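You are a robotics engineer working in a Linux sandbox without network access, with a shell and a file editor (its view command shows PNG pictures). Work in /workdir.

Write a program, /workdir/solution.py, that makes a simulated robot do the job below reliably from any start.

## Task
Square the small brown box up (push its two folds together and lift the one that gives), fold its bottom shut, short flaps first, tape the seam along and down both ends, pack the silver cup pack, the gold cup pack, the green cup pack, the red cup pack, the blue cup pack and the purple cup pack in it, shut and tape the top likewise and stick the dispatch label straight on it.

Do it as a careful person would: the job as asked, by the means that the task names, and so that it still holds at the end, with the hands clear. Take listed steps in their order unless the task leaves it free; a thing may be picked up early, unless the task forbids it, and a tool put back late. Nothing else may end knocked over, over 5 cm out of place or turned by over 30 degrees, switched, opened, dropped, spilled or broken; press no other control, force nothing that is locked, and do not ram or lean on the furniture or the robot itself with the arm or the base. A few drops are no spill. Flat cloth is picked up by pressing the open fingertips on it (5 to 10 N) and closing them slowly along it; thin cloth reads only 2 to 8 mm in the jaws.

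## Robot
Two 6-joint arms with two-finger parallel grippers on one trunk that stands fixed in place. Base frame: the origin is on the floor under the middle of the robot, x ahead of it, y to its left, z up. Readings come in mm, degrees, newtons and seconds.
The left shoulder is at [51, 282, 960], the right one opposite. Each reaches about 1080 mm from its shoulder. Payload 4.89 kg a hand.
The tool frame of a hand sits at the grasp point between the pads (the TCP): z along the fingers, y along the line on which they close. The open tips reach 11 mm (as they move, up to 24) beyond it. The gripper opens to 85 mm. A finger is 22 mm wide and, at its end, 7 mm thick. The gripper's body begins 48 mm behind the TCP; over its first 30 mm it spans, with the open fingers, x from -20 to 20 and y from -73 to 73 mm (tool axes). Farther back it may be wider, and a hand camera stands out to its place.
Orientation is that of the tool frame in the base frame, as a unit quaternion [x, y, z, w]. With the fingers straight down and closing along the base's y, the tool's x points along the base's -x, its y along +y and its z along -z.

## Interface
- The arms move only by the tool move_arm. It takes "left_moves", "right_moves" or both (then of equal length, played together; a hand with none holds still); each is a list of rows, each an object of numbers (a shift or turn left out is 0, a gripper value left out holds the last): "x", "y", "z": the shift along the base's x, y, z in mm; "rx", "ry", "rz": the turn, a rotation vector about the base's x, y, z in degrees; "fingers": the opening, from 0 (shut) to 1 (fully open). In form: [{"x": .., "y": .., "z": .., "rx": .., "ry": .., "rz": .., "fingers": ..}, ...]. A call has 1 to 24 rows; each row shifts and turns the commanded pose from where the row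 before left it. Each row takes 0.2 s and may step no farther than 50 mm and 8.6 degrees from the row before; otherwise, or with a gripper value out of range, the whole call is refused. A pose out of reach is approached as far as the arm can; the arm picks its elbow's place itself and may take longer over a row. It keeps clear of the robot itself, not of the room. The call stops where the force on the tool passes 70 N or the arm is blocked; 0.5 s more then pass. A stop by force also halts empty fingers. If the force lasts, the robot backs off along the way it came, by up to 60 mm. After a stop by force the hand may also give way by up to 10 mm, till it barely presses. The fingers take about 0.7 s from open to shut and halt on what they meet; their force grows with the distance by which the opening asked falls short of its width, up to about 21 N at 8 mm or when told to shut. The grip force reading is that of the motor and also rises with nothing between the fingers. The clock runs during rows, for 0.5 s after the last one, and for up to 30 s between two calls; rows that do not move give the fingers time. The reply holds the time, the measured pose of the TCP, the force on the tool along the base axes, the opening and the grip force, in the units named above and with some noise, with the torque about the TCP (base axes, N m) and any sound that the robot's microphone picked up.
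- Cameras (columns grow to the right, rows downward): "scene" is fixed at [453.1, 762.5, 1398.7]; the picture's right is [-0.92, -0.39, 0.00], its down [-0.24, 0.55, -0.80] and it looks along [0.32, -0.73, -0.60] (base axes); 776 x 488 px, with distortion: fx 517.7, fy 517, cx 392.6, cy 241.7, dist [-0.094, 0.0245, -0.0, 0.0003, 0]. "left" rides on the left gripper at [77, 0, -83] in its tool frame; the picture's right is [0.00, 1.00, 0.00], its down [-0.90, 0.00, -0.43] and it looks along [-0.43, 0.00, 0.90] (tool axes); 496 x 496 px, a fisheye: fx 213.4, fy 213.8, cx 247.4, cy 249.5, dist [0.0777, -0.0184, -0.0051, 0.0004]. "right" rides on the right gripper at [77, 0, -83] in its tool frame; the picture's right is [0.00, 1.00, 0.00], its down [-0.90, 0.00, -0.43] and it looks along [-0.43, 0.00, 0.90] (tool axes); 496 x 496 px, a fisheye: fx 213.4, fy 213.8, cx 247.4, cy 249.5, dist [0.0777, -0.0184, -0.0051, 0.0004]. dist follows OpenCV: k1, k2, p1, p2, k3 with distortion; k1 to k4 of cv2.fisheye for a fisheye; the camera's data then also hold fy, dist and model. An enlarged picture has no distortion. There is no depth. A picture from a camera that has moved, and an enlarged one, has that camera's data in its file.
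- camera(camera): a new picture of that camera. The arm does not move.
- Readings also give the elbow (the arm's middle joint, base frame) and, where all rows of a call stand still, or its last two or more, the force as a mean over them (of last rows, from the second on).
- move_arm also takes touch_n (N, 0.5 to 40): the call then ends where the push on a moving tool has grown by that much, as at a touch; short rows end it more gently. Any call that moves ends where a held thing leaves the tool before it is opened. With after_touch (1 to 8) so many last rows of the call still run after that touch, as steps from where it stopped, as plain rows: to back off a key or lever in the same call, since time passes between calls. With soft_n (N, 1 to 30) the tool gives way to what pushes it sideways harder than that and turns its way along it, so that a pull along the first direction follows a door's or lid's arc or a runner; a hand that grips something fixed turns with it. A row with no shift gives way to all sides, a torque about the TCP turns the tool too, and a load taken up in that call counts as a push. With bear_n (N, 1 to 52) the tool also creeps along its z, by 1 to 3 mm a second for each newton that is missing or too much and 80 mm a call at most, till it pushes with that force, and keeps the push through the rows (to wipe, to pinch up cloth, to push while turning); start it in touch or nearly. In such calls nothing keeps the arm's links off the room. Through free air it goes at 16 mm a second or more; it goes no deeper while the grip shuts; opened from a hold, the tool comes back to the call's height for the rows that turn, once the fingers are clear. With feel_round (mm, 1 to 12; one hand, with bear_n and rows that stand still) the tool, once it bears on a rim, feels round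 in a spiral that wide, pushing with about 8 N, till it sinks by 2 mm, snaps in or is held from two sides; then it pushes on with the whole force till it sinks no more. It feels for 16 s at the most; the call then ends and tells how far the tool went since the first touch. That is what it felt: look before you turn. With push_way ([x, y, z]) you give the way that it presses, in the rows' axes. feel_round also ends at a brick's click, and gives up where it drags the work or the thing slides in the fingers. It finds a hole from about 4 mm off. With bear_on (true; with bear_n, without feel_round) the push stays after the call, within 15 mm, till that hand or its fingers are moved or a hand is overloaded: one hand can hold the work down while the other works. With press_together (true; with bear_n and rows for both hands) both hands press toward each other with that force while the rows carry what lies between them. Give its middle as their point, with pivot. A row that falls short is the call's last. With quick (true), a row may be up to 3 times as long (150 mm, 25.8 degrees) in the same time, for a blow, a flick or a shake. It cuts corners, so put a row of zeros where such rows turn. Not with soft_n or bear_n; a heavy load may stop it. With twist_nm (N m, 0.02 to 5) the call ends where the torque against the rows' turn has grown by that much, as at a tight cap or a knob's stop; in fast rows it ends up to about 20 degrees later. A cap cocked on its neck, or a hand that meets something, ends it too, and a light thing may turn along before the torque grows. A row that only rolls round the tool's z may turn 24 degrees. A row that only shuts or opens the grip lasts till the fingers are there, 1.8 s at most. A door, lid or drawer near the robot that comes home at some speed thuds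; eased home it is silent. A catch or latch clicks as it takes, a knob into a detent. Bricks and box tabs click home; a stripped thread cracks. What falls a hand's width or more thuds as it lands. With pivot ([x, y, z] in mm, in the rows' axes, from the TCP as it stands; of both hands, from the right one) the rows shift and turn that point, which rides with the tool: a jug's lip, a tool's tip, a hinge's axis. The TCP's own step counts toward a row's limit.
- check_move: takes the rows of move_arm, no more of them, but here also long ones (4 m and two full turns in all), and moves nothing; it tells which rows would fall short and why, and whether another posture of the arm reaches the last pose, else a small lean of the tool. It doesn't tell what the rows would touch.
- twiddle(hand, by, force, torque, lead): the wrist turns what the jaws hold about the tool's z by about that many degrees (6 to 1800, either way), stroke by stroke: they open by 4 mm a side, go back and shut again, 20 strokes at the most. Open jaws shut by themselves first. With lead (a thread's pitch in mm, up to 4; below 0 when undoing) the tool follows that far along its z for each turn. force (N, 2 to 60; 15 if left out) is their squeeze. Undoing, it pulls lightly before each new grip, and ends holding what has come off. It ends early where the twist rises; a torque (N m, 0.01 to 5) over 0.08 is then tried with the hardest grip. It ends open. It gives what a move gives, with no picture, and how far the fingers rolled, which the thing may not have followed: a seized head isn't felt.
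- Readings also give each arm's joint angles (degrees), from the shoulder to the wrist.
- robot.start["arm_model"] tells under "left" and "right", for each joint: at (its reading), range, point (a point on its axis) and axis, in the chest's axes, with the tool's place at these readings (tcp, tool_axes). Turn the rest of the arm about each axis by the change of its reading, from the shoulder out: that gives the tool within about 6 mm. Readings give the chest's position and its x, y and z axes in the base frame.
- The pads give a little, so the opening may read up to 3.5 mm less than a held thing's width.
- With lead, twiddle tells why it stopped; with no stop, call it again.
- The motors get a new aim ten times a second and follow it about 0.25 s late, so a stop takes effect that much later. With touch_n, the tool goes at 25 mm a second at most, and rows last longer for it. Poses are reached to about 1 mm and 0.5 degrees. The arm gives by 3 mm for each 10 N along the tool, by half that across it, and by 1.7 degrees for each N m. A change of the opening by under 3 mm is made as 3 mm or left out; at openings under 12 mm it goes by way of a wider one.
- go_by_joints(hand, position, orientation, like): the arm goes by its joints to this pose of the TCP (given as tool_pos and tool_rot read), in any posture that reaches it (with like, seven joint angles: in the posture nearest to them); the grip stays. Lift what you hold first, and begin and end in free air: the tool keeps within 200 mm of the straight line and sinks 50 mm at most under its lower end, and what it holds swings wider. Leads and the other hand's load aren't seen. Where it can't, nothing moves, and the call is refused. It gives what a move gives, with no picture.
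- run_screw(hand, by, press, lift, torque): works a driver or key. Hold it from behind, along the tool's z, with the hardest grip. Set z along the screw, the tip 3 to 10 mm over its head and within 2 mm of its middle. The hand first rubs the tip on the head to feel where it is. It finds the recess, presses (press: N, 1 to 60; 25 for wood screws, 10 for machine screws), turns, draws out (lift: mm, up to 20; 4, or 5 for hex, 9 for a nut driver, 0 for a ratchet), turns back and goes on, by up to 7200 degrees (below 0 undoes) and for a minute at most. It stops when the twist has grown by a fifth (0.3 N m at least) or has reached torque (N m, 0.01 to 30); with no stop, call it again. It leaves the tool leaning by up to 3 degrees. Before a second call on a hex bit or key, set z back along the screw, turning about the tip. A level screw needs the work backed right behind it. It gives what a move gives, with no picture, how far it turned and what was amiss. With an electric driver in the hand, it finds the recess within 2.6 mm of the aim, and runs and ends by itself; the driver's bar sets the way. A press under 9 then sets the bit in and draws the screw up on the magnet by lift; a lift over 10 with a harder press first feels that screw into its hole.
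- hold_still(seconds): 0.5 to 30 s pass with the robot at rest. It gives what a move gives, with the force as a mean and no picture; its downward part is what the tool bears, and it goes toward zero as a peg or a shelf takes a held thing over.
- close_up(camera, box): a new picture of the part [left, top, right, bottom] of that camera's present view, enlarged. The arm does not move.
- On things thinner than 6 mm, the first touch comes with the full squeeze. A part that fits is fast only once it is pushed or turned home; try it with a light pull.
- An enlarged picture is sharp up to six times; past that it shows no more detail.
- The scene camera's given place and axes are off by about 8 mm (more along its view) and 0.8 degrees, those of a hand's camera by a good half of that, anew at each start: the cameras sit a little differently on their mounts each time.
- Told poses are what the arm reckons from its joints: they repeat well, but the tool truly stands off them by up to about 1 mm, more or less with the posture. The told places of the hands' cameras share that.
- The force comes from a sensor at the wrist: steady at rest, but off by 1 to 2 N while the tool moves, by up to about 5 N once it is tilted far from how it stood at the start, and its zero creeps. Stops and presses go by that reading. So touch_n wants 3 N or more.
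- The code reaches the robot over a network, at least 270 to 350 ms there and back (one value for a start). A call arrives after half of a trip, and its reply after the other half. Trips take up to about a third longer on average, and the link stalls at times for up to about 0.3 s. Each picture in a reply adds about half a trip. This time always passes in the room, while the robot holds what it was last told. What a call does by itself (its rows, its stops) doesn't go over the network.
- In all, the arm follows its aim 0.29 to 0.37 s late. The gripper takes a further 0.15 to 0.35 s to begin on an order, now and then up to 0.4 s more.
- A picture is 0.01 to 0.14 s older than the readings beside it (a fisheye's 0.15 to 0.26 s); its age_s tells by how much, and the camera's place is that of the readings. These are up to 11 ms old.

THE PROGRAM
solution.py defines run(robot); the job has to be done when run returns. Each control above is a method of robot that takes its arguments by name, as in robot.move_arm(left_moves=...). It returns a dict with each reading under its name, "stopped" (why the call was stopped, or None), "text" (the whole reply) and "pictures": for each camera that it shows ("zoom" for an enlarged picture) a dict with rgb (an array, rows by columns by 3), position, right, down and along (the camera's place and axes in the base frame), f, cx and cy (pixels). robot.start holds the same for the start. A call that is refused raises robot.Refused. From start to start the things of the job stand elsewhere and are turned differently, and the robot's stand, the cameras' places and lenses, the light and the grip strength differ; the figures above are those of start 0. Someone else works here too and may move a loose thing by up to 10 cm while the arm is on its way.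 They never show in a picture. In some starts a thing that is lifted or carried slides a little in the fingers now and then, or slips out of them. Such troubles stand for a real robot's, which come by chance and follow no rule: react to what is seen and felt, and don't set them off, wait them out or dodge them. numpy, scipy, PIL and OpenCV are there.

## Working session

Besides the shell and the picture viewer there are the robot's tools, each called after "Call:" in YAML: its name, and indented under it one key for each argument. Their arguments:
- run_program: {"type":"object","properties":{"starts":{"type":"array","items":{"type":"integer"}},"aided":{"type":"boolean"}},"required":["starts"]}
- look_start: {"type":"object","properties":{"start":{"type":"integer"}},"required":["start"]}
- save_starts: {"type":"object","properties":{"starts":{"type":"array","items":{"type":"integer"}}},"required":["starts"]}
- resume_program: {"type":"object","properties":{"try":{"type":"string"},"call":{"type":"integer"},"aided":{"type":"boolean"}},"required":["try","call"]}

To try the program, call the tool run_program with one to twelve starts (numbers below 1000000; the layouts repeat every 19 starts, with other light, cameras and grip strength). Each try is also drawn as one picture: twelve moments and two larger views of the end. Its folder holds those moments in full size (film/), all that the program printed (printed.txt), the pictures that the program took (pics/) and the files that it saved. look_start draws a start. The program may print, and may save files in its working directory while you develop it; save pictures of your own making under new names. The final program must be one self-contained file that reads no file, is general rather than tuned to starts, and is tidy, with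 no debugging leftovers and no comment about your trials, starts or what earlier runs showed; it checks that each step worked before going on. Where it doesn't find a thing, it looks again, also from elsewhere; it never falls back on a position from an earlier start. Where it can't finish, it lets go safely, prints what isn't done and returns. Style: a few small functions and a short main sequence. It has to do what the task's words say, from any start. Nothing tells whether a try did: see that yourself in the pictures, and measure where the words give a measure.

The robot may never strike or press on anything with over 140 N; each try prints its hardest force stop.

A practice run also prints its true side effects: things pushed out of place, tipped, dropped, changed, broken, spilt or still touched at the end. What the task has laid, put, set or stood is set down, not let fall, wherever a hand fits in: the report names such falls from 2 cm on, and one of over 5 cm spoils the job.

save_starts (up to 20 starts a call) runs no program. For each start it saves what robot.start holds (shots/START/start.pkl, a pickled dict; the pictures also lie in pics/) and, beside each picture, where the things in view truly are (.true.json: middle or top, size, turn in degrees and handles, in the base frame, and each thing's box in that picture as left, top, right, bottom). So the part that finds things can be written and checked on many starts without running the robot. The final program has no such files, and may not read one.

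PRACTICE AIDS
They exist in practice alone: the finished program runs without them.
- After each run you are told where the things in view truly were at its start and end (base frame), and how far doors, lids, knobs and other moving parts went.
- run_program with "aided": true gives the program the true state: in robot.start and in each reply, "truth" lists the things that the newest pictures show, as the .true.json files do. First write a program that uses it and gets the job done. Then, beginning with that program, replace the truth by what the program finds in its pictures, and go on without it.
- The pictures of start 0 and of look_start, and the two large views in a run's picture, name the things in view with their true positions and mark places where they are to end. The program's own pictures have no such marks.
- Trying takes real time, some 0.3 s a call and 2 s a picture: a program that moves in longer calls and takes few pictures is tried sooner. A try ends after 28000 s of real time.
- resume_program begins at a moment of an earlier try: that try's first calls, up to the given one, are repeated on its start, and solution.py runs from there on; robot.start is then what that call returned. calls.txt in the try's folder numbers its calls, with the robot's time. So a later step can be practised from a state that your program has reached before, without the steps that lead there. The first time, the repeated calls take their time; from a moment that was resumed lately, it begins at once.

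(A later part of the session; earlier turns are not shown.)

```bash
cd /workdir/dev; sed -n 420,730p d_steps.py
```

```text
    start = clamp(0, 25)
    arms.both({h: (vec(*start[h][0][:2], 1000), clamp(0.5)[h][1], 0.5) for h in HANDS}, start)
    arms.both(clamp(0), step=5)
    note(arms, "clamped")  # dev
    arms.both(clamp(0, lift=10), step=5)
    arms.both(*[clamp(s, lift=10) for s in np.linspace(0, 1, 10)[1:]], step=20, swing=5)
    note(arms, "rolled")  # dev
    arms.both(clamp(1, lift=-1), step=3)
    arms.both(clamp(1, 25, -1), step=8)


def turn_over(arms, bench):
    """From standing on its top flaps to standing on its taped bottom."""
    goal = bench.room_for_box(710, 130, UPRIGHT, 0, 32)
    on_end = Place(*bench.box.toward(goal, 0.5).origin, 0)
    quarter_turn(arms, bench.box, on_end, (WALL / 2 + FLAP + 1, HALF_LONG + CARD), vec(-10, 0, 20))
    truth(arms, "box", "scene")  # dev
    quarter_turn(arms, on_end, goal, (HALF_LONG + CARD, WALL / 2 + CARD), vec(-35, 0, 5))
    arms.both({h: (arms.aim[h][0] + 170 * UP, goal.hand(way, way, 28), 0.5) for h, way in zip(HANDS, (90, -90))})
    bench.box = find_standing_box(arms, goal, FLAP, "the box does not stand on its bottom")


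# ---------------------------------------------------------------- packing

# Places (u, n, azimuth of the camera) that leave the far third of the box free for its short flap.
SLOTS = ((-16, 0, 360), (12, 51, 270), (12, -51, 90), (-83, 0, 360), (-55, 51, 270), (-55, -51, 90))
CUP_GRIP, BOX_FLOOR = CUP_HIGH - 14, TABLE + 6
OVER_FLAPS = UPRIGHT + FLAP + CUP_HIGH + 5
BESIDE_BOX = (vec(710, -70, OVER_FLAPS), hand(215, 215, 10), 0.9)


def cup_grasp(foot, camera, lean, opening=0.9):
    return foot + CUP_GRIP * UP, hand(camera, camera, lean), opening


def over_flaps(pose):
    return within_reach("right", at_height(pose, OVER_FLAPS))


def hand_room(bench, pose, lift=50):
    """The least room round the right hand, up to 15 mm; less also where it cannot be lifted from there."""
    position, R, opening = pose
    fingers = block([-11, 0, 11], vec(-1, 1) * (42.5 * opening + 8), [finger_reach(opening), -10])
    knuckles = block([-20, 20], np.linspace(-1, 1, 5) * (62 + 11 * opening), [-48, -78])
    wrist = [44 * heading(a) - back * UP for a in range(0, 360, 45) for back in (90, 130, 170)]
    points = position + np.vstack([fingers, knuckles, wrist, block([60, 106], [-25, 25], [-76, -120])]) @ R.T
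    return min(bench.room(points, bench.in_box(position)).min(), 15 - 3 * overreach("right", raised(pose, lift)))


def free_way(bench, foot, liked):
    """The azimuth and lean of the hand that leave it most room at the pack, near the liked azimuth."""
    return max(((camera, lean) for camera in range(95, 326, 10) for lean in (10, 20)),
               key=lambda way: hand_room(bench, cup_grasp(foot, *way)) - abs(way[0] - liked) / 50 - way[1] / 5)


def grasp_cup(arms, colour, foot, way):
    """Goes down to the pack in stages, seeing that it is still there, and grips it. Tells whether it was."""
    for height in (110, 50):
        arms.move(right=[within_reach("right", raised(cup_grasp(foot, *way), height))])
        expected, foot = foot, locate_cups(arms.views("right"), [colour], foot, (40, 40)).get(colour)
        truth(arms, colour)  # dev
        if foot is None or np.linalg.norm(foot - expected) > 10:
            return False
    arms.move(right=[cup_grasp((foot + expected) / 2, *way)], step=12)
    arms.grip((CUP_WIDE - 4) / 85, "right")
    arms.rest()
    note(arms, "cup, way %s" % (way,), ["right"])  # dev
    return True


def cup_sag(arms):
    """How far the pack has slid down in the fingers; None where they are empty."""
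    view, foot = arms.views("right")[0], arms.pose("right")[0] - CUP_GRIP * UP
    score, sag = max((rim_shown(view, foot - sag * UP, 3), sag) for sag in range(0, 33, 4))
    log("   sag", sag, round(score, 2), "true", true_sag(arms))  # dev
    return sag if score > 0.55 else None


def low_way(bench, grasp, way, camera):
    """As low as the other things allow to a spot beside the box, where the hand turns to the camera's azimuth."""
    def poses(x, aside, height):
        start, end = grasp[0] + (height - CUP_GRIP) * UP, bench.box.at(x, -aside, TABLE - UPRIGHT + height)
        return ([cup_grasp(foot, *way, grasp[2]) for foot in np.linspace(start, end, 9)]
                + [cup_grasp(end, azimuth, way[1], grasp[2]) for azimuth in np.linspace(way[0], camera, 4)[1:]])

    def merit(spot):
        middles = np.array([pose[0] - CUP_GRIP * UP for pose in poses(*spot)])
        room = min(10, bench.room(middles).min() - CUP_WIDE / 2, *[hand_room(bench, pose) for pose in poses(*spot)])
        return room - spot[2] / 15 - np.linalg.norm(np.subtract(spot[:2], (30, 150))) / 30

    best = max(((u, aside, height) for u in range(-30, 91, 30) for aside in (155, 185, 215, 245) for height in (20, 95)), key=merit)
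    log("   low way", best, round(merit(best), 1))  # dev
    return [poses(*best)[i] for i in (0, 8, 9, 10, 11)]


def stow_cup(arms, route, place):
    """Carries the gripped pack along the route and into the box, and sets it down. Tells whether it stands there."""
    def carry(poses, step):
        return not arms.move(right=[opened(p, route[0][2]) for p in poses], step=step, lost=lambda: cup_sag(arms) is None)

    sag = cup_sag(arms) if carry(route[:1], 12) and carry(route[1:], 20) else None
    if sag is None:
        return False
    high = [raised(route[-1], 100), over_flaps(route[-1]), over_flaps(place), raised(place, 100), raised(place, 30)]
    if not carry([within_reach("right", raised(pose, sag)) for pose in high], 45):
        return False
    arms.move(right=[opened(raised(place, -3), route[0][2])], step=3, touch=4)
    note(arms, "set", ["right"])  # dev
    arms.grip(place[2], "right")
    arms.rest()
    arms.move(right=[raised(place, 50)], step=25)
    log("   stands", round(rim_shown(arms.views("right")[0], place[0] - CUP_GRIP * UP, 8), 2), true_sag(arms))  # dev
    return rim_shown(arms.views("right")[0], place[0] - CUP_GRIP * UP, 8) > 0.55


def pack_cup(arms, bench, colour):
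    """Packs it into the first free slot that the hand reaches. Tells whether that worked."""
    def choice(u, n, camera):
        spot, way = bench.box.at(u, n, BOX_FLOOR - UPRIGHT), free_way(bench, foot, camera)
        place = cup_grasp(spot, bench.box.yaw + camera, way[1], (CUP_WIDE + 7) / 85)
        taken = any(np.linalg.norm(spot - other) < 30 for other in bench.packed.values())
        return (taken, overreach("right", at_height(place, OVER_FLAPS)) > 15), spot, way, place, camera

    foot = bench.cups.pop(colour)
    _, spot, way, place, camera = min((choice(*slot) for slot in SLOTS), key=lambda c: c[0])
    packed = grasp_cup(arms, colour, foot, way) and stow_cup(arms, low_way(bench, arms.aim["right"], way, camera), place)
    arms.move(right=[within_reach("right", raised(arms.aim["right"], 40)), over_flaps(arms.aim["right"]), BESIDE_BOX])
    if packed:
        bench.packed[colour] = spot
    return packed


def look_down_on(arms, point):
    arms.move(right=[within_reach("right", (vec(point[0], point[1] - 77, OVER_FLAPS - 20), hand(95), 0.9))])
    return arms.views("right")


def take_stock(arms, bench):
    """Sees which packs stand in their slots and on the table, and where the others have got to."""
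    inside = look_down_on(arms, bench.box.origin)
    bench.packed = {colour: foot for colour, foot in bench.packed.items() if rim_shown(inside[0], foot, 10) > 0.5}
    beside = list(look_from(arms, "right", CUP_LOOKS))
    bench.cups = locate_cups(beside, [colour for colour in CUP_TINTS if colour not in bench.packed], CUP_AREA, (260, 220))
    bench.strays = []
    arms.move(right=[BESIDE_BOX])
    for _ in range(len(CUP_TINTS) - len(bench.packed) - len(bench.cups)):
        found = [locate_stray(inside, bench.box.at(z=BOX_FLOOR - UPRIGHT), (110, 70), partial(bench.room, in_box=True)),
                 locate_stray(beside, vec(750, -130, TABLE), (170, 190), bench.room)]
        log("   strays", *["%s %d %s %.2f" % (s.origin, s.yaw, s.lies, s.score) for s in found])  # dev
        bench.strays.append(max(found, key=lambda stray: stray.score))
    log("   stock", list(bench.packed), list(bench.cups)); truth(arms, "cup pack")  # dev


def stray_grasp(middle, camera, lean, roll, width):
    return middle + 4 * UP, hand(camera, camera, lean) @ turn(X, roll), min(1, (width + 14) / 85)


def grip_stray(arms, grasp, width):
    """Tells whether the fingers have met something of that width."""
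    arms.move(right=[grasp], step=5, touch=8)
    arms.grip((width - 6) / 85, "right")
    arms.rest()
    note(arms, "stray gripped, force %s" % arms.reply["right_grip_force"], ["right"])  # dev


def set_down(arms, pose):
    arms.move(right=[opened(raised(pose, 15), arms.aim["right"][2])], step=20)
    arms.move(right=[opened(raised(pose, -8), arms.aim["right"][2])], step=3, touch=4)
    arms.grip(pose[2], "right")
    arms.rest()
    arms.move(right=[withdrawn(arms.aim["right"], 70)], step=20)


def clear_stray(arms, bench, stray):
    """Puts it on a free part of the table; one that lies, with its rim away from the robot. Gives it there, or None."""
    room = partial(bench.room, in_box=bench.in_box(stray.origin))
    stray = locate_stray(look_down_on(arms, stray.origin), vec(*stray.origin[:2], stray.floor), (25, 25), room)
    log("   stray", stray.origin, stray.yaw, stray.lies, round(stray.score, 2)); truth(arms, "cup pack")  # dev
    if stray.score < 0.6:
        return None
    sides = [(a, CUP_HIGH if stray.lies and a % 180 else CUP_WIDE) for a in range(0, 360, 90 if stray.lies else 15)]
    ways = [((stray.yaw + a - 45) % 360 + 45, lean, roll, width) for a, width in sides for lean in range(-30, 31, 10)
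            for roll in ((-20, -10, 0, 10, 20) if stray.lies and width == CUP_WIDE else (0,))]
    way = max((way for way in ways if 80 <= way[0] <= 370),
              key=lambda w: hand_room(bench, stray_grasp(stray.origin, *w)) - (abs(w[1]) + abs(w[2]) + w[3]) / 10)
    grasp = stray_grasp(stray.origin, *way)
    log("   way", way, round(hand_room(bench, grasp), 1))  # dev
    require(hand_room(bench, grasp) > -2, "the hand has no room at a fallen cup pack")
    camera = (way[0] - stray.yaw - 45) % 360 + 45 if stray.lies else 180
    goal = max((Stray(x, y, TABLE, 0, stray.lies, 1) for x in range(660, 841, 20) for y in range(-260, -79, 20)),
               key=lambda g: hand_room(bench, stray_grasp(g.origin, camera, *way[1:])) * 10
               + min(50, bench.room(g.origin)) * 10 - np.linalg.norm(g.origin[:2] - (720, -160)))
    there = stray_grasp(goal.origin, camera, *way[1:])
    halfway = at_height(stray_grasp(goal.origin, (way[0] + camera) / 2, *way[1:]), OVER_FLAPS - 40)
    arms.move(right=[BESIDE_BOX, over_flaps(grasp), within_reach("right", raised(grasp, 110)), raised(grasp, 50)])
    grip_stray(arms, grasp, way[3])
    up = [within_reach("right", raised(grasp, 90)), over_flaps(grasp), halfway, raised(there, 100)]
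    arms.move(right=[opened(pose, arms.aim["right"][2]) for pose in up], step=25)
    set_down(arms, there)
    return goal


def tip_stray(arms, stray):
    """Turns the pack by a quarter toward the robot, so that one with its rim away from it comes to stand."""
    def leaning(middle, lean, opening=0.9):
        return middle, hand(180, 0, lean), opening

    grasp, after = leaning(stray.origin, 55), Stray(*stray.origin[:2], TABLE, 0, not stray.lies, 1)
    arms.move(right=[leaning(stray.origin + 130 * UP, 0), leaning(stray.origin + vec(-20, 0, 80), 45), raised(grasp, 45)])
    grip_stray(arms, grasp, CUP_WIDE)
    arms.move(right=[leaning(stray.origin + vec(-10, 0, 30), lean, arms.aim["right"][2]) for lean in (55, -35)], step=12)
    set_down(arms, leaning(after.origin, -35))


def pack(arms, bench):
    """Packs that have fallen are taken out of the box at once, and stood up when the others are out of the way."""
    arms.move(left=[GUN_LOOKS[0]], right=[BESIDE_BOX])
    for _ in range(16):
        if len(bench.packed) == len(CUP_TINTS):
            break
        bench.strays.sort(key=lambda stray: (bench.in_box(stray.origin), stray.score))
        if bench.strays and (bench.in_box(bench.strays[-1].origin) or not bench.cups):
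            stray = clear_stray(arms, bench, bench.strays.pop())
            if stray and not bench.cups:
                tip_stray(arms, stray)
            arms.move(right=[over_flaps(arms.aim["right"]), BESIDE_BOX])
        elif bench.cups and pack_cup(arms, bench, min(bench.cups, key=list(CUP_TINTS).index)):
            continue
        take_stock(arms, bench)
    missing = [colour for colour in CUP_TINTS if colour not in bench.packed]
    require(not missing, f"cup packs are not in the box ({', '.join(missing)})")
    bench.box = find_standing_box(arms, bench.box, FLAP, "the packed box does not stand open")


# ---------------------------------------------------------------- labelling

def pinch(place, skew, u, z, pitch, opening=0.0):
    """The fingers one above the other, their tips at (u, z), pointing along u but for the skew, and down by the pitch."""
    R = turn(place.n, pitch) @ axes(heading(place.yaw + skew), heading(place.yaw + skew - 90))
    return tip_at(place.at(u - 8 * sin(skew), 0, z), R, opening)


def take_label(arms):
    """By the end that stands out from the feeder, aslant where the arm does not reach it straight. Gives the skew."""
    label = find_label(arms)
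    truth(arms, "label")  # dev
    skew = next((s for s in (0, 10, 20) if np.linalg.norm(to_shoulder("right", pinch(label, s, -40, 4, 28))) < 805), 30)
    at = partial(pinch, label, skew)
    arms.move(right=[at(-120, 130, 35, 0.35), at(-80, 20, 28, 0.35)])
    arms.move(right=[at(-40, 2, 28, 0.35)], step=8)
    arms.grip(0, "right")
    note(arms, "label pinched %d" % skew, ["right"])  # dev
    arms.move(right=[at(-40, 12, 28), at(-45, 30, 28)], step=4)
    arms.move(right=[at(-100, 90, 28), at(-150, 160, 25)], step=15)
    return skew


def lay_label(arms, spot, at):
    """Lowers the drooping label till its far end sticks, and presses it on from end to end.

    Its glue clings to the right hand's finger too, so the left hand holds it down while that lets go."""
    def dab(u, z):
        return tip_at(spot.at(u, 0, z), spot.hand(0), 0.6)

    def press(*us):
        for u in us:
            arms.move(left=[at_height(arms.aim["left"], dab(u, 13)[0][2])], step=12)
            arms.move(left=[dab(u, 13), dab(u, -7)], step=6)
            arms.rest()
            note(arms, "dab")  # dev

    arms.move(right=[at(-25, 70, 20)], step=8)
    arms.move(right=[at(-27, 55, 20), at(-35, 39, 26), at(-39, 25, 32), at(-40, 18, 36)], step=3)
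    arms.move(left=[shifted(dab(40, 115), 90 * spot.n), dab(40, 65), dab(40, 25)])
    press(42, 18)
    arms.move(right=[at(-36, 24, 36)], step=3)
    arms.grip(0.18, "right")
    for u in (-42, -50, -60): arms.move(right=[at(u, 24 + (-36 - u) * 0.23, 36, 0.18)], step=3); note(arms, "pull")  # dev
    arms.move(right=[at(-75, 33, 36, 0.18)], step=3)
    note(arms, "pull")  # dev
    arms.move(right=[at(-150, 65, 30, 0.18)], step=20)
    press(-6, -28, -48)
    arms.home("right")
    arms.rise(120, "left")


def label_box(arms, bench):
    spot = Place(*bench.box.at(0, 40), bench.box.yaw)
    overlook = facing(spot.at(20, 130, 190), spot.origin, spot.yaw + 110)
    for _ in range(3):
        at = partial(pinch, spot, take_label(arms))
        arms.move(right=[at(-25, 105, 20)], left=[overlook], step=25, swing=5)
        view = arms.views("left")[0]
        hanging = view.pixels(view.local(level_grid(spot.at(5, 20, 83), (10, 10), 2)))
        log("   hanging", np.median(view.sample(view.channel("brown"), hanging))); truth(arms, "label")  # dev
        if np.median(view.sample(view.channel("brown"), hanging)) < -0.1:
            lay_label(arms, spot, at)
            break
    arms.move(left=[overlook])
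    stuck = locate(arms.views("left"), [LABEL], "white", Place(*spot.at(z=5), spot.yaw), (40, 40), 20)
    truth(arms, "label")  # dev
    box = find_standing_box(arms, bench.box, CARD, "the box is not shut")
    require(stuck and stuck.near(Place(*box.at(0, 40), box.yaw), 25, 5), "the label is not straight on the box")
```

```bash
cd /workdir/dev; cat b_eyes.py c_find.py
```

```text
# ---------------------------------------------------------------- seeing

CARD_TINT = vec(0.17, -0.38)


class View:
    """A hand camera's picture. Its tint is the logarithm of red and of blue over green."""

    def __init__(self, picture, side, mount, cast):
        self.picture, self.side, self.mount = picture, side, mount
        logs = np.log(cv2.GaussianBlur(np.asarray(picture["rgb"], np.float32), (0, 0), 0.7) + 8)
        self.light = logs.mean(2)
        self.tint = logs[..., ::2] - logs[..., 1:2] - cast.astype(np.float32)
        rows, columns = np.indices(self.light.shape)
        self.clear = (np.hypot(rows - picture["cy"], columns - picture["cx"]) < 240) & (rows < 385)

    def channel(self, colour):
        """Above zero where the picture has that colour."""
        red, blue = self.tint[..., 0], self.tint[..., 1]
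        if colour == "white":
            return (self.light - np.maximum(cv2.dilate(self.light, np.ones((31, 31))), 4.7) + 0.3) / 2
        return {"brown": red - blue - 0.38, "red": red + blue / 2 - 0.35}[colour]

    def local(self, points, mount=None):
        """From the base frame to the camera's, with the error of its mount (shift, turn) taken out."""
        mount = self.mount if mount is None else mount
        told = np.array([self.picture[k] for k in ("right", "down", "along")])
        return ((points - self.picture["position"]) @ told.T - mount[:3]) @ Rotation.from_rotvec(mount[3:], degrees=True).as_matrix()

    def pixels(self, local):
        p, off = self.picture, np.hypot(local[..., 0], local[..., 1]) + 1e-9
        angle = np.arctan2(off, local[..., 2])
        scale = angle * np.polyval([*p["dist"][::-1], 1], angle ** 2) / off
        return local[..., :2] * scale[..., None] * vec(p["f"], p["fy"]) + vec(p["cx"], p["cy"])

    def sample(self, image, pixels):
        """The image at these pixels; NaN where the camera does not see."""
        image = np.where(self.clear.reshape(*self.clear.shape, *[1] * (image.ndim - 2)), image, np.nan)
        return cv2.remap(image.astype(np.float32), pixels.astype(np.float32), None, cv2.INTER_LINEAR, borderValue=[np.nan] * 4)

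    def outline(self, corners):
        """Points round the outline of a convex solid, as blends of its corners, with the outward ways in the picture."""
        flat = corners @ axes(corners.mean(0), X)
        ring = cv2.convexHull((flat[:, :2] / flat[:, 2:]).astype(np.float32), returnPoints=False)[:, 0]
        ends, blends, onward = np.eye(len(corners)), [], []
        for a, b in zip(ring, np.roll(ring, -1)):
            count = max(1, int(np.linalg.norm(self.pixels(corners[a]) - self.pixels(corners[b])) / 4))
            mixes = [(count - i - 0.5) * ends[a] + (i + 0.5) * ends[b] for i in range(count)] / np.linalg.norm(corners, axis=1)
            blends += list(mixes / mixes.sum(1, keepdims=True))
            onward += [unit(corners[b] - corners[a])] * count
        points = np.array(blends) @ corners
        along = unit(self.pixels(points + onward) - self.pixels(points))
        return np.array(blends), np.column_stack([along[:, 1], -along[:, 0]])

    def border(self, corners, colour, reach):
        """Where the colour ends within reach (pixels) of the outline, and how much of the outline is in view."""
        blends, outward = self.outline(corners)
        start, offsets = self.pixels(blends @ corners), np.arange(-reach - 3, reach + 3.1, 0.5)
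        lines = self.sample(self.channel(colour), start[:, None] + offsets[:, None] * outward[:, None])
        inside = np.clip(0.5 + 8 * lines, 0, 1)
        fall = np.nan_to_num((lines[:, 4:-8] - lines[:, 8:-4]) * inside[:, :-12] * (1 - inside[:, 12:]))
        fall = np.maximum(fall, 0) * (1 - 0.5 * (offsets[6:-6] / reach) ** 2)
        peak = np.maximum(fall - 0.7 * fall.max(1, keepdims=True), 1e-9)
        peak *= abs(offsets[6:-6] - offsets[6:-6][fall.argmax(1), None]) < 2
        offset, found = peak @ offsets[6:-6] / peak.sum(1), fall.max(1) > 0.04
        seen = np.isfinite(lines[:, len(offsets) // 2]).sum()
        return blends[found], (start + offset[:, None] * outward)[found], outward[found], seen


def fit(views, model, start, spread, colour, reaches=(30, 20, 12, 6, 3, 3)):
    """Varies the values till the solids of model(view, values) fill the colour's patch in all views.

    Gives the values and the share of the outline that lies on the patch's border."""
    start, spread, values = vec(*start), vec(*spread), vec(*start)
    for reach in reaches:
        borders = [[v.border(solid, colour, reach) for solid in model(v, values)] for v in views]

        def misses(trial):
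            return np.concatenate([((v.pixels(blends @ solid) - pixels) * outward).sum(1)
                                   for v, found in zip(views, borders)
                                   for solid, (blends, pixels, outward, _) in zip(model(v, trial), found)])

        def costs(trial):
            miss = misses(trial) / (reach / 4)
            return np.r_[np.sign(miss) * np.sqrt(np.log1p(miss ** 2)) / 2, (trial - start) / spread]

        values = least_squares(costs, values, x_scale=spread, max_nfev=15).x
    seen = sum(border[3] for found in borders for border in found)
    return values, (abs(misses(values)) < 2).sum() / max(seen, 30)


def level_grid(middle, half, step):
    """Points on the level plane through the middle: x grows with the column, y with the row."""
    xs, ys = np.meshgrid(*[np.arange(-h, h + 1, step) for h in half])
    return middle + np.dstack([xs, ys, 0 * xs])


def placed(solid, x, y, z, yaw):
    return solid @ turn(UP, yaw).T + vec(x, y, z)


def search(view, solids, colour, middle, half, yaws, step=4):
    """The (x, y, yaw) near the middle at which the solids, seen from above, best match a patch of the colour."""
    size = int(np.abs(np.vstack(solids)[:, :2]).max() * 1.25 / step) + 6
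    grid = level_grid(middle + np.vstack(solids)[:, 2].max() * UP, np.add(half, size * step), step)
    patch = view.sample(view.channel(colour), view.pixels(view.local(grid)))
    patch, best = np.nan_to_num(np.clip(8 * patch, -1, 1)), []
    for yaw in yaws:
        shape = np.zeros((2 * size + 1, 2 * size + 1), np.float32)
        for solid in solids:
            cv2.fillConvexPoly(shape, cv2.convexHull(np.int32(placed(solid, 0, 0, 0, yaw)[:, :2] / step + size + 0.5)), 1)
        band = cv2.dilate(shape, np.ones((9, 9))) - shape
        match = cv2.matchTemplate(patch, shape / shape.sum() - band / band.sum(), cv2.TM_CCORR)
        row, column = np.unravel_index(match.argmax(), match.shape)
        best.append((match.max(), *grid[row + size, column + size, :2], yaw))
    return max(best)[1:]


def locate(views, solids, colour, guess, half, swing, least=0.6):
    """The place of a thing that lies within half (x, y) and swing (yaw) of the guess, or None."""
    z = guess.origin[2]
    rough = search(views[0], solids, colour, guess.origin, half, guess.yaw + np.arange(-swing, swing + 1, 5))
    (x, y, yaw), share = fit(views, lambda v, q: [v.local(placed(s, q[0], q[1], z, q[2])) for s in solids],
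                             rough, (50, 50, 20), colour, (12, 6, 3, 3))
    log("   locate", colour, vec(x, y, yaw), round(share, 2))  # dev
    return Place(x, y, z, yaw) if share > least else None


def block(us, ns, zs):
    return np.array([(u, n, z) for u in us for n in ns for z in zs], float)


def rounded_block(low, high, radius):
    insets = [(0, 1, 1), (1, 0, 1), (1, 1, 0), (0.3, 0.3, 1), (0.3, 1, 0.3), (1, 0.3, 0.3)]
    return np.vstack([block(*zip(low + radius * vec(*inset), high - radius * vec(*inset))) for inset in insets])


FLAT_BOX = np.vstack([block([-218], [-141.5, 141.5], [0, 14]), block([218], [-141.5, 141.5], [0, 4])])
HANDLE = rounded_block(vec(-59, -10.7, -18), vec(72.5, 10.7, 15), 5)
HUB = np.array([vec(130.3, 26.8, 23) + 36.7 * heading(a) for a in range(0, 360, 15)])
LABEL = block([-59.5, 59.5], [-46.5, 46.5], [-2])


def lying_shape(wall_angle):
    bottom = block([-HALF_LONG - 2, HALF_LONG + 2], [-141, 141], [0])
    return np.vstack([bottom, bottom + vec(-180 * cos(wall_angle), 0, 180 * sin(wall_angle) + 2 * CARD)])


def standing_shape(height):
    return block([-HALF_LONG - 2, HALF_LONG + 2], [-HALF_WIDE - CARD, HALF_WIDE + CARD], [0, height])


def locate_box(views, shape, guess, size):
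    """The place of the box with this shape near the guess, and the size that fits it, or (None, None)."""
    for shift in (0, 0), (70, 0), (-70, 0), (0, 70), (0, -70):
        start = (*(guess.origin[:2] + shift), guess.yaw, size)
        (x, y, yaw, seen), share = fit(views, lambda v, q: [v.local(placed(shape(q[3]), q[0], q[1], TABLE, q[2]))],
                                       start, (50, 50, 20, 30), "brown")
        log("   box", shape.__name__, vec(x, y, yaw, seen), round(share, 2))  # dev
        if share > 0.5:
            return Place(x, y, guess.origin[2], yaw), seen
    return None, None


CUP_TINTS = {"silver": (-0.09, -0.12), "gold": (0.07, -0.44), "green": (-0.33, -0.37),
             "red": (0.36, -0.16), "blue": (-0.21, 0.15), "purple": (0.10, 0.19)}
RIM_HIGH = 63
# A cup pack's outline from above, as (x, y, azimuth that it faces there): standing, and lying with its rim toward x.
STANDING = [(25 * cos(a), 25 * sin(a), a) for a in range(0, 360, 10)]
LYING = ([(x, y, 90) for x in range(-18, 31, 6) for y in (-26, 26)] + [(34, y, 0) for y in range(-18, 19, 9)]
         + [(-34, y, 0) for y in (-10, 0, 10)] + [(-28, 21, 130), (-25, 23.5, 130), (-28, -21, 50), (-25, -23.5, 50)])


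def edges_on(view, grid):
    """For every ten degrees of azimuth, how clearly the points of a level 1 mm grid lie on an edge that faces there."""
    top = view.sample(np.dstack([3 * view.tint, view.light]), view.pixels(view.local(grid)))
    slopes = [np.nan_to_num(cv2.Sobel(cv2.GaussianBlur(top, (0, 0), 1), -1, *way) / 8) for way in ((1, 0), (0, 1))]
    steep = [np.linalg.norm(float(cos(a)) * slopes[0] + float(sin(a)) * slopes[1], axis=2) for a in range(0, 180, 10)]
    return [np.tanh((steep[i] - steep[i - 9]) / 0.05) for i in range(18)]


def outline_shown(edges, outline, yaw=0):
    """How much of the outline shows round each point of the grid."""
    offsets = placed(np.array(outline), 0, 0, yaw, yaw)
    return np.mean([cv2.warpAffine(edges[round(way / 10) % 18], np.array([[1, 0, -x], [0, 1, -y]]), edges[0].shape[::-1])
                    for x, y, way in offsets], 0)


def peak(scores, grid):
    return scores.max(), grid[np.unravel_index(scores.argmax(), scores.shape)]


def rim_shown(view, foot, within):
    """How well a pack is seen to stand within so many mm of the foot."""
    grid = level_grid(foot + RIM_HIGH * UP, (30 + within, 30 + within), 1)
    return outline_shown(edges_on(view, grid), STANDING)[30:-30, 30:-30].max()


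def locate_cups(views, colours, middle, half):
    """The feet of those upright cup packs that stand on the middle's level, within half (x, y) of it."""
    grid, feet = level_grid(middle + RIM_HIGH * UP, np.add(half, 30), 1), {}
    disc = cv2.circle(np.zeros((45, 45), np.float32), (22, 22), 22, 1, -1)
    rims = [outline_shown(edges_on(v, grid), STANDING) for v in views]
    tints = [cv2.filter2D(np.nan_to_num(v.sample(v.tint, v.pixels(v.local(grid)))), -1, disc / disc.sum()) for v in views]
    for colour in colours:
        score, top = peak(np.max(rims - 3 * np.linalg.norm(np.subtract(tints, CUP_TINTS[colour]), axis=3), 0), grid)
        log("   cup", colour, top, round(score, 2))  # dev
        if score > 0.45:
            feet[colour] = top - RIM_HIGH * UP
    return feet


class Stray(Place):
    """The middle of a pack that has fallen. It lies with its rim toward the yaw, or stands on either end."""

    def __init__(self, x, y, floor, yaw, lies, score):
        super().__init__(x, y, floor + (CUP_WIDE if lies else CUP_HIGH) / 2, yaw)
        self.floor, self.lies, self.score = floor, lies, score


def locate_stray(views, middle, half, room):
    """What looks most like a pack of any colour on the middle's level, where room(points) allows for one."""
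    found = []
    for outline, height, yaws in ((LYING, CUP_WIDE / 2, range(0, 360, 10)), (STANDING, RIM_HIGH - 4, [0])):
        grid = level_grid(middle + height * UP, np.add(half, 40), 1)
        edges, free = [edges_on(view, grid) for view in views], room(grid) > 16
        for yaw in yaws:
            shown = np.sort([outline_shown(e, outline, yaw) for e in edges], 0)[-2:].mean(0)
            score, (x, y, _) = peak(shown * free, grid)
            found.append(Stray(x, y, middle[2], yaw, outline is LYING, score))
    return max(found, key=lambda stray: stray.score)


# ---------------------------------------------------------------- finding the things

FLAT_AREA, GUN_AREA, LABEL_AREA = Place(750, 200, TABLE, 90), Place(720, 590, TABLE + 29, -10), Place(1000, -120, TABLE + 75, 0)
CUP_AREA = vec(790, -150, TABLE)
GUN_LOOKS = [facing(vec(*at), vec(790, 570, TABLE), camera)
             for *at, camera in ((690, 560, 1040, 180), (650, 660, 1080, 200), (720, 460, 1080, 150))]
LABEL_LOOKS = [facing(vec(*at), LABEL_AREA.origin, camera)
               for *at, camera in ((830, -140, 1000, 180), (780, -220, 1040, 220), (780, -60, 1040, 160))]
CUP_LOOKS = [facing(vec(*at), vec(x, -150, TABLE), camera)
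             for *at, x, camera in ((700, -160, 1030, 760, 200), (820, -170, 1020, 900, 180), (740, -200, 1030, 790, 270))]
FLAT_LOOKS = {side: [facing(vec(*at), FLAT_AREA.origin, camera) for *at, camera in looks] for side, looks in (
    ("left", ((740, 300, 1030, 90), (680, 260, 1030, 180), (760, 220, 1030, 270))),
    ("right", ((660, -20, 1020, 120), (620, 20, 1020, 210), (640, 80, 1020, 300))))}


def look_from(arms, side, poses):
    for pose in poses:
        arms.move(**{side: [pose]})
        yield arms.views(side)[0]


def calibrate(arms):
    """Sees the flat box from all round with each hand, and so learns how the cameras sit and how they tint."""
    for _ in range(3):
        arms.home(*HANDS)
        views = list(look_from(arms, "right", FLAT_LOOKS["right"]))
        arms.home("right")
        views += look_from(arms, "left", FLAT_LOOKS["left"])
        arms.home("left")
        rough = search(views[4], [FLAT_BOX], "brown", FLAT_AREA.origin, (170, 220), range(50, 131, 5))
        found, share = fit(views, lambda v, q: [v.local(placed(FLAT_BOX, q[0], q[1], TABLE, q[2]),
                                                        q[3:9] if v.side == "left" else q[9:])],
                           (*rough, *[0] * 12), (100, 100, 30) + (4, 4, 4, 0.4, 0.4, 0.4) * 2, "brown")
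        log("   calibrated", found, round(share, 2))  # dev
        if share > 0.75:
            break
    require(share > 0.75, "the flat box is not to be seen")
    card = level_grid(vec(*found[:2], TABLE + 8), (110, 110), 10)
    for side, mount, own in (("left", found[3:9], views[3:]), ("right", found[9:], views[:3])):
        arms.mount[side] = mount
        arms.cast[side] = np.nanmedian([v.sample(v.tint, v.pixels(v.local(card))) for v in own], (0, 1, 2)) - CARD_TINT


def find_thing(arms, side, looks, name, *how):
    for view in look_from(arms, side, looks):
        place = locate([view], *how)
        if place:
            return place
    raise Trouble(f"the {name} is not to be seen")


def find_flat_box(arms):
    return find_thing(arms, "left", [FLAT_LOOKS["left"][1], HOME["left"]], "flat box",
                      [FLAT_BOX], "brown", FLAT_AREA, (170, 220), 40)


def find_gun(arms):
    return find_thing(arms, "left", GUN_LOOKS, "tape gun", [HANDLE, HUB], "red", GUN_AREA, (200, 220), 60)


def find_label(arms):
    return find_thing(arms, "right", LABEL_LOOKS, "label", [LABEL], "white", LABEL_AREA, (130, 170), 50)


def find_cups(arms, colours):
    cups = {}
    for height in (0, 50):
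        views = list(look_from(arms, "right", [raised(pose, height) for pose in CUP_LOOKS]))
        cups = {**locate_cups(views, colours, CUP_AREA, (260, 220)), **cups}
        if len(cups) == len(colours):
            break
    return cups


def find_box(arms, shape, guess, size, sides=HANDS):
    """Looks from the hands' waiting places and, failing that, from farther off."""
    for back in (0, 70):
        arms.home(*sides, back=back)
        box, seen = locate_box(arms.views(*sides), shape, guess, size)
        truth(arms, "box")  # dev
        if box:
            break
    return box, seen


def find_standing_box(arms, guess, top, trouble, sides=HANDS):
    """The box, which has to reach up to top above its flaps' hinges."""
    height = guess.origin[2] - TABLE + top
    box, seen = find_box(arms, standing_shape, guess, height, sides)
    require(box and abs(seen - height) < 12, trouble)
    return box


class Bench:
    """Where the things are."""

    def __init__(self, arms):
        calibrate(arms)
        self.gun, self.label, self.cups = find_gun(arms), find_label(arms), find_cups(arms, CUP_TINTS)
        self.box, self.wall_angle, self.packed, self.strays = None, None, {}, []
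        arms.home("right")

    def things(self):
        """Discs that cover the tape gun, the label's feeder and the cup packs."""
        gun = [(u, 0, 18) for u in (-45, -15, 15, 45)] + [(80, 10, 30), (129, 25, 58), (190, -15, 30), (235, -32, 18)]
        feeder = [(u, n, 38) for u in (-3, 57) for n in (-30, 30)]
        cups = [(*foot[:2], CUP_WIDE / 2) for foot in (*self.cups.values(), *self.packed.values())]
        strays = [stray.discs([(-8, 0, 27), (12, 0, 29)]) for stray in self.strays]
        return np.vstack([self.gun.discs(gun), self.label.discs(feeder), *cups, *strays])

    def in_box(self, point):
        return self.box.outside(HALF_LONG, HALF_WIDE, point) < 0

    def room(self, points, in_box=False):
        """The level room round points in the open box or beside it."""
        walls = self.box.outside(HALF_LONG + 2, HALF_WIDE + 2, points) * (-1 if in_box else 1) - 2
        things = np.min([np.linalg.norm(points[..., :2] - (x, y), axis=-1) - radius for x, y, radius in self.things()], 0)
        heights = points[..., 2] - TABLE
        return np.minimum(np.where(heights < WALL + FLAP + 10, walls, 99), np.where(heights < CUP_HIGH + 10, things, 99))

    def room_for_box(self, x, y, z, yaw, margin):
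        """That place, or as far to the left of it as the cup packs make it necessary."""
        places = [Place(x, y + shift, z, yaw) for shift in range(0, 61, 5)]
        return max(places, key=lambda place: min(margin, place.gap(HALF_LONG + CARD, HALF_WIDE + CARD, self.things())))
```

```bash
cd /workdir/dev; cat b_aid.py dry.py exp.py build.py; cat old/drops.py
```

```text
import json, pickle, base64
from PIL import Image
LOG = open('log.txt', 'w')
np.set_printoptions(precision=1, suppress=True, linewidth=200)
RESUME = None
STOP_AT = None
def log(*a):
    LOG.write(' '.join(str(x) for x in a) + '\n'); LOG.flush()
def note(arms, tag, hs=HANDS):
    L = arms.reply
    log(tag, '#%d t=%.0f' % (arms.robot.n, L['time_s']), *[('| %s e%s F%s w%.1f' % (h[0], arms.pose(h)[0] - arms.aim[h][0], L[h + '_contact_force'], L[h + '_gripper_width'])).replace(', ', ',') for h in hs])
def truth(arms, key, cam=None):
    if cam: arms.robot.camera(camera=cam)
    T = arms.robot.T
    if not T: return
    if key == 'box':
        t = T.get('small brown box inside', {}); u = T.get('small brown box', {})
        log('     T#%d' % arms.robot.n, ' '.join('%s=%.0f' % (''.join(w[0] for w in n.split()[3:]), t['now']) for n, t in sorted(T.items()) if 'now' in t), '| in', t.get('top'), t.get('yaw'), '| front', u.get('centre'), u.get('yaw'), u.get('tilt'))
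    else:
        for n, t in T.items():
            if key in n and (key != 'red' or 'cup' in n): log('     T#%d' % arms.robot.n, n, *[t[k] for k in ('centre', 'yaw', 'tilt', 'handles') if k in t])
def snap(arms, name, *cams, keys=()):
    for c in cams or ('scene',): arms.robot.camera(camera=c)
    log('   snap', name, '#%d' % arms.robot.n)
    for k in keys or (name,): truth(arms, k)
def true_seat(arms):
    t = arms.robot.T.get('red tape gun')
    if not t or 'handles' not in t: return None
    p, R, _ = arms.pose('left'); G = R @ GRASP[1].T; o = p - G @ GRASP[0]
    h, c = (np.array(t['handles'][0]) - o) @ G, (np.array(t['centre']) - o) @ G
    return 'h%s c%s swing %.1f' % (h, c - (93.5, 17.5, 0), np.degrees(np.arctan2(c[2] - h[2], c[0] - h[0])))
def true_sag(arms):
    p = arms.pose('right')[0]; c = [(np.array(t['centre']) + (0, 0, 20) - p, t['tilt']) for n, t in arms.robot.T.items() if 'cup pack' in n]
    return '%s t%s' % min(c, key=lambda a: np.linalg.norm(a[0])) if c else None
class Tap:
    """logs stops and sounds of every call"""
    def __init__(s, r): s.r = r; s.start = r.start; s.Refused = r.Refused; s.n = 0; s.T = {}; s.last = ''
    def __getattr__(s, n):
        def f(**k):
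            r = getattr(s.r, n)(**k); s.n += 1
            if n in ('camera', 'close_up'):
                if s.last != 'camera': s.T = {}
                s.T.update({t['name']: t for t in r.get('truth', []) or []})
            s.last = n
            extra = [l[:150] for l in r.get('text', '').split('\n') if l and not l.startswith(('time_s', 'left', 'right', 'chest', 'stop'))] if n not in ('camera', 'close_up') else []
            if r.get('stopped'): extra.append(r['stopped'][:90])
            if extra: log('   ! #%d' % s.n, n, r.get('time_s'), *extra)
            return r
        return f
def begin(arms, bench, todo):
    P = lambda p: p and (*p.origin.tolist(), float(p.yaw))
    state = dict(mount=arms.mount, cast=arms.cast, aim=arms.aim, step=len(STEPS) - len(todo), n=arms.robot.n, cups=bench.cups, wall_angle=bench.wall_angle,
                 **{k: P(getattr(bench, k)) for k in ('gun', 'label', 'box')})
    pickle.dump(state, open('state%d.pkl' % state['step'], 'wb'))
    log('== STEP', state['step'], todo[0][0], '#%d' % arms.robot.n, 't=%.0f' % arms.reply['time_s'])
    if state['step'] == STOP_AT: raise SystemExit
def resumed(arms, todo):
    if not RESUME: return None
    s = pickle.loads(base64.b64decode(RESUME)); bench = Bench.__new__(Bench)
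    arms.mount, arms.cast, arms.aim, arms.robot.n = s['mount'], s['cast'], s['aim'], s['n']
    bench.cups, bench.wall_angle, bench.packed, bench.strays = s['cups'], s['wall_angle'], {}, []
    for k in ('gun', 'label', 'box'): setattr(bench, k, s[k] and Place(*s[k]))
    del todo[:s['step']]
    return bench
"""dry.py [layouts] : kinematic dry run with stubbed vision; -v lists each call"""
import sys,os,io,json,glob,re,contextlib,numpy as np
from multiprocessing import Pool
import mock,lay
GUNS={1:(694,541,-10)}
for f in glob.glob('/workdir/runs/036_*/truth.json'):
    g=json.load(open(f))['red tape gun']; GUNS[int(f.split('start')[1].split('/')[0])%19]=(*g['handles'][0][:2],g['yaw'])
if os.path.exists('/workdir/dev/guns.json'): GUNS.update({int(k):v for k,v in json.load(open('/workdir/dev/guns.json')).items()})
def one(L):
    os.makedirs(f'/tmp/mock{L}',exist_ok=True); os.chdir(f'/tmp/mock{L}')
    g={}; exec(open('/workdir/solution.py').read(),g); m=mock.Mock(); m.obst.pop('cups'); T=lay.truth(L); P=g['Place']; vec=g['vec']
    b=T['small brown box inside']; y=np.radians(b['yaw']); c=np.array(b['top'][:2])+44.5*np.array([-np.sin(y),np.cos(y)]); yaw=b['yaw']+180
    S={'flat':P(*(vec(*c,740)-90*g['heading'](yaw)),yaw)}
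    gun=GUNS.get(L,(c[0]-30,c[1]+290,-12)); l=T['dispatch label']
    def locate(views,solids,colour,guess,*a):
        if colour=='brown': return S['flat']
        if colour=='red': return P(*gun[:2],769,gun[2])
        return P(*l['centre'],l['yaw']+90) if guess.origin[2]==815 else guess
    sr=g['slide_route']; ofb=g['on_flat_box']
    def on_flat(f,h):
        if h==60: S['flat']=f
        return ofb(f,h)
    g.update(locate=locate,on_flat_box=on_flat,locate_box=lambda v,s,guess,size:(guess,size),search=lambda *a:(0,0,0),fit=lambda v,m,start,*a:(np.array(start,float),1),
      locate_cups=lambda v,cols,mid,half:{k:(vec(*T[k+' cup pack']['centre'][:2],740) if mid[2]==740 else mid) for k in cols},
      feel=lambda arms,free,guess,f,gv:(arms.move(left=[free,guess],step=6,swing=4),0)[1],require=lambda *a:None,truth=lambda *a:None,snap=lambda *a,**k:None,handle_seat=lambda a:np.zeros(4),cup_sag=lambda a:0,rim_shown=lambda *a:1,true_sag=lambda a:0)
    class FV:
        tint=0
        def sample(s,*a): return -np.ones((2,2,2))
        pixels=local=channel=lambda s,*a:0
    g['Arms'].views=lambda s,*h:[FV() for _ in h]
    g['Arms'].heard=property(lambda s:['rip','snap'],lambda s,v:None)
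    w=g['Arms'].width; g['Arms'].width=lambda s,h:w(s,h) or 22
    bg=g['begin']
    def begin(a,b,t):
        print('STEP',t[0][0]); bg(a,b,t); m.obst.pop('box',0)
        if 'label' in t[0][0] or 'tape the top' in t[0][0]: m.obst['box']=([-134,-94,-103],[134,94,3],b.box)
        if 'tape the bottom' in t[0][0]: m.obst['box']=([-134,-94,-192],[134,94,3],b.box)
        m.obst['leaflet']=([925,0,740],[1100,420,760])
        m.obst['gun']=([65,-45,-29],[250,80,29],b.gun); m.obst['handle']=([-60,-12,-29],[72,12,18],b.gun)
        if 'tape' in t[0][0]: m.obst.pop('gun'); m.obst.pop('handle')
        m.obst['feeder']=([-33,-60,-75],[87,60,0],b.label)
    g['begin']=begin
    out=io.StringIO()
    with contextlib.redirect_stdout(out): g['run'](m)
    lines=out.getvalue().split('\n'); open('calls.txt','w').write(out.getvalue()); bad=[]; step='survey'
    for ln in lines:
        if ln.startswith('STEP'): step=ln[5:]
        elif ln and ln[0].isdigit():
            cl=float(ln.split('clear ')[1].split()[0]); e=max(int(x) for x in re.findall(r'\.\.(\d+)',ln)); st=max(int(x) for x in re.findall(r'step(\d+)',ln)); s5=min(float(x) for x in re.findall(r's5=([\d.]+)',ln))
            if 'SHORT' in ln or cl<8 or e>147 or st>26 or s5<0.2: bad.append(f'   [{step}] {ln}')
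        elif ln: bad.append(ln)
    route=[x.replace('   low way','').rstrip() for x in open('log.txt') if 'low way' in x]
    return f'layout {L} t={m.t:.0f} gun{tuple(int(x) for x in gun)} '+''.join(route).rstrip()+''.join('\n'+x for x in bad[:12])
if __name__=='__main__':
    for r in Pool(os.cpu_count()).imap(one,[int(a) for a in sys.argv[1:]] or range(19)): print(r,flush=True)
"""exp.py RUN STEP file : solution.py = dev build + file (which defines go(arms, bench)); for resume_program at any call"""
import sys,subprocess
subprocess.run(['python3','/workdir/dev/build.py',f'resume={sys.argv[1]}:{sys.argv[2]}'])
s=open('/workdir/solution.py').read()+'\nKEEP=%d\n'%(len(sys.argv)>4)+open(sys.argv[3]).read()+'''
def run(robot):
    arms = Arms(robot); arms.robot = Tap(robot); aim = dict(arms.aim)
    bench = resumed(arms, list(STEPS)); arms.aim = arms.aim if KEEP else aim; arms.robot.n = 0
    try: go(arms, bench)
    except Trouble as t: log("TROUBLE", t)
'''
open('/workdir/solution.py','w').write(s)
"""build.py [final] [resume=RUN:STEP] [stop=STEP]"""
import sys,re,base64,pickle,glob,os
os.chdir('/workdir/dev'); A=dict((a.split('=')+[''])[:2] for a in sys.argv[1:])
F=['a_base.py','b_aid.py','b_eyes.py','c_find.py','d_steps.py','e_main.py']
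if 'final' in A:
    F.remove('b_aid.py'); out=[]
    for l in ''.join(open(f).read() for f in F).split('\n'):
        if '# dev: ' in l: out.append(re.match(' *',l)[0]+l.split('# dev: ')[1])
        elif not l.endswith('# dev'): out.append(l)
    s='\n'.join(out)
else:
    s=''.join(open(f).read() for f in F)
    if 'resume' in A:
        r,k=A['resume'].split(':'); d=glob.glob(f'/workdir/runs/{r}*')[0]; b=open(f'{d}/state{k}.pkl','rb').read()
        s=s.replace('RESUME = None','RESUME = %r'%base64.b64encode(b).decode()); print('resume',os.path.basename(d),'call',pickle.loads(b)['n'])
    if 'stop' in A: s=s.replace('STOP_AT = None','STOP_AT = '+A['stop']).replace("raise SystemExit","raise Trouble('stop')")
open(A.get('out','/workdir/solution.py'),'w').write(s); compile(s,'s','exec'); print(len(s.split('\n')),'lines')
import random
def free_way2(bench, colour, want):
    def room(way):
        foot = bench.cups[colour]
        at = Place(*foot, way[0])
        body = at.discs([(10, 52, 25), (10, -52, 25), (25, 0, 40), (100, 0, 25)])
        return min(15, at.gap(14, 55, bench.things(but=colour)), bench.box.gap(HALF_LONG + 8, HALF_WIDE + 8, body),
                   15 - 3 * overreach("right", raised(cup_grasp(foot, *way), 105))) - abs(way[0] - want) / 50 - way[1] / 5
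    return max(((camera, lean) for camera in range(95, 326, 10) for lean in (10, 20)), key=room)
def all_truth(arms, tag):
    for n, t in sorted(arms.robot.T.items()):
        if 'cup pack' in n: DATA.setdefault(tag, {})[n.split()[0]] = t
DATA = {}
def survey(arms, bench, tag):
    n0 = arms.robot.n; P = []
    B = bench.box
    for pose in CUP_LOOKS + [(B.at(-20, -10, 150), hand(215, 215, 10), .9), (B.at(-45, 0, 150), hand(360, 200, 10), .9), (B.at(0,-10, 150), hand(270, 270, 10), .9)]:
        if pose[1][0, 0] > .9: arms.move(right=[(pose[0], hand(290), .9)])
        arms.move(right=[pose]); v = arms.views('right')[0]; all_truth(arms, tag); P.append(arms.robot.n)
    arms.move(right=[BESIDE_BOX])
    for c, t in DATA[tag].items():
        if (t['tilt'] > 3 or c == tag) and t['centre'][2] > 740:
            p = vec(*t['centre'])
            log('  T', c, t['centre'], t['yaw'], t['tilt'], 'IN' if B.gap(130, 90, np.array([[*p[:2], 0]])) < 0 else '')
            if c == tag and B.gap(130, 90, np.array([[*p[:2], 0]])) > 0 and t['tilt'] > 3:
                for cam in (180, 270):
                    arms.move(right=[within_reach('right', (vec(p[0], min(p[1], -40), 910), hand(cam, cam, 10), .9))]); arms.views('right'); P.append(arms.robot.n)
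                arms.move(right=[BESIDE_BOX])
    if tag not in DATA[tag]: log('  T', tag, 'not seen')
    DATA[tag]['_calls'] = P; DATA[tag]['_box'] = [*B.origin, B.yaw]
    json.dump(DATA, open('drops.json', 'w'))
def pack(arms, bench):
    random.seed(int(arms.reply['time_s'] * 10))
    arms.move(left=[GUN_LOOKS[0]], right=[BESIDE_BOX])
    for k, (colour, (u, n, camera)) in enumerate(zip(CUP_TINTS, SLOTS)):
        if colour not in bench.cups: continue
        way = free_way2(bench, colour, camera)
        if not grasp_cup(arms, bench, colour, way):
            arms.move(right=[BESIDE_BOX]); log(colour, 'skipped'); continue
        place = cup_grasp(bench.box.at(u, n, TABLE + 6 - UPRIGHT), bench.box.yaw + camera, way[1], (CUP_WIDE + 7) / 85)
        grasp = arms.aim['right']; low = raised(grasp, 105); gate = cup_grasp(vec(760, -60, TABLE + 105), camera, way[1])
        mid = cup_grasp((low[0] + gate[0]) / 2 - CUP_GRIP * UP, (camera + way[0]) / 2, way[1])
        arms.move(right=[raised(grasp, 25)], step=12)
        poses = [opened(within_reach('right', p), grasp[2]) for p in (low, mid, gate, over_flaps(gate), over_flaps(place), raised(place, 100), raised(place, 35))]
        rows = [s['right'] for s in arms._steps({'right': poses}, 35, 8)]
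        drop = random.randrange(2, len(rows) - 4) if k in (1, 3, 4, 5) or random.random() < .3 else None
        log(colour, way, 'rows', len(rows), 'drop', drop, drop and rows[drop][0])
        if drop is None:
            arms.move(right=rows, step=36, swing=8.3)
            arms.move(right=[opened(raised(place, -3), grasp[2])], step=3, touch=4)
            arms.grip(place[2], "right"); arms.rest()
            arms.move(right=[raised(place, 85), within_reach("right", over_flaps(place))], step=25)
        else:
            last = max(i for i, r in enumerate(rows) if r[0][2] > 940)
            arms.move(right=[r if i < drop - 1 else opened(r, .75) for i, r in enumerate(rows[:max(last, drop + 1) + 1])], step=36, swing=8.3)
            arms.move(right=[within_reach("right", over_flaps(arms.aim['right']))])
        arms.move(right=[BESIDE_BOX])
        if drop is not None:
            survey(arms, bench, colour)
            for c, t in DATA[colour].items():
                if c in bench.cups:
                    if t['tilt'] < 3: bench.cups[c] = vec(*t['centre'][:2], TABLE)
                    else: del bench.cups[c]
    raise Trouble('stop')
STEPS = (*STEPS[:5], ('pack', pack))
```

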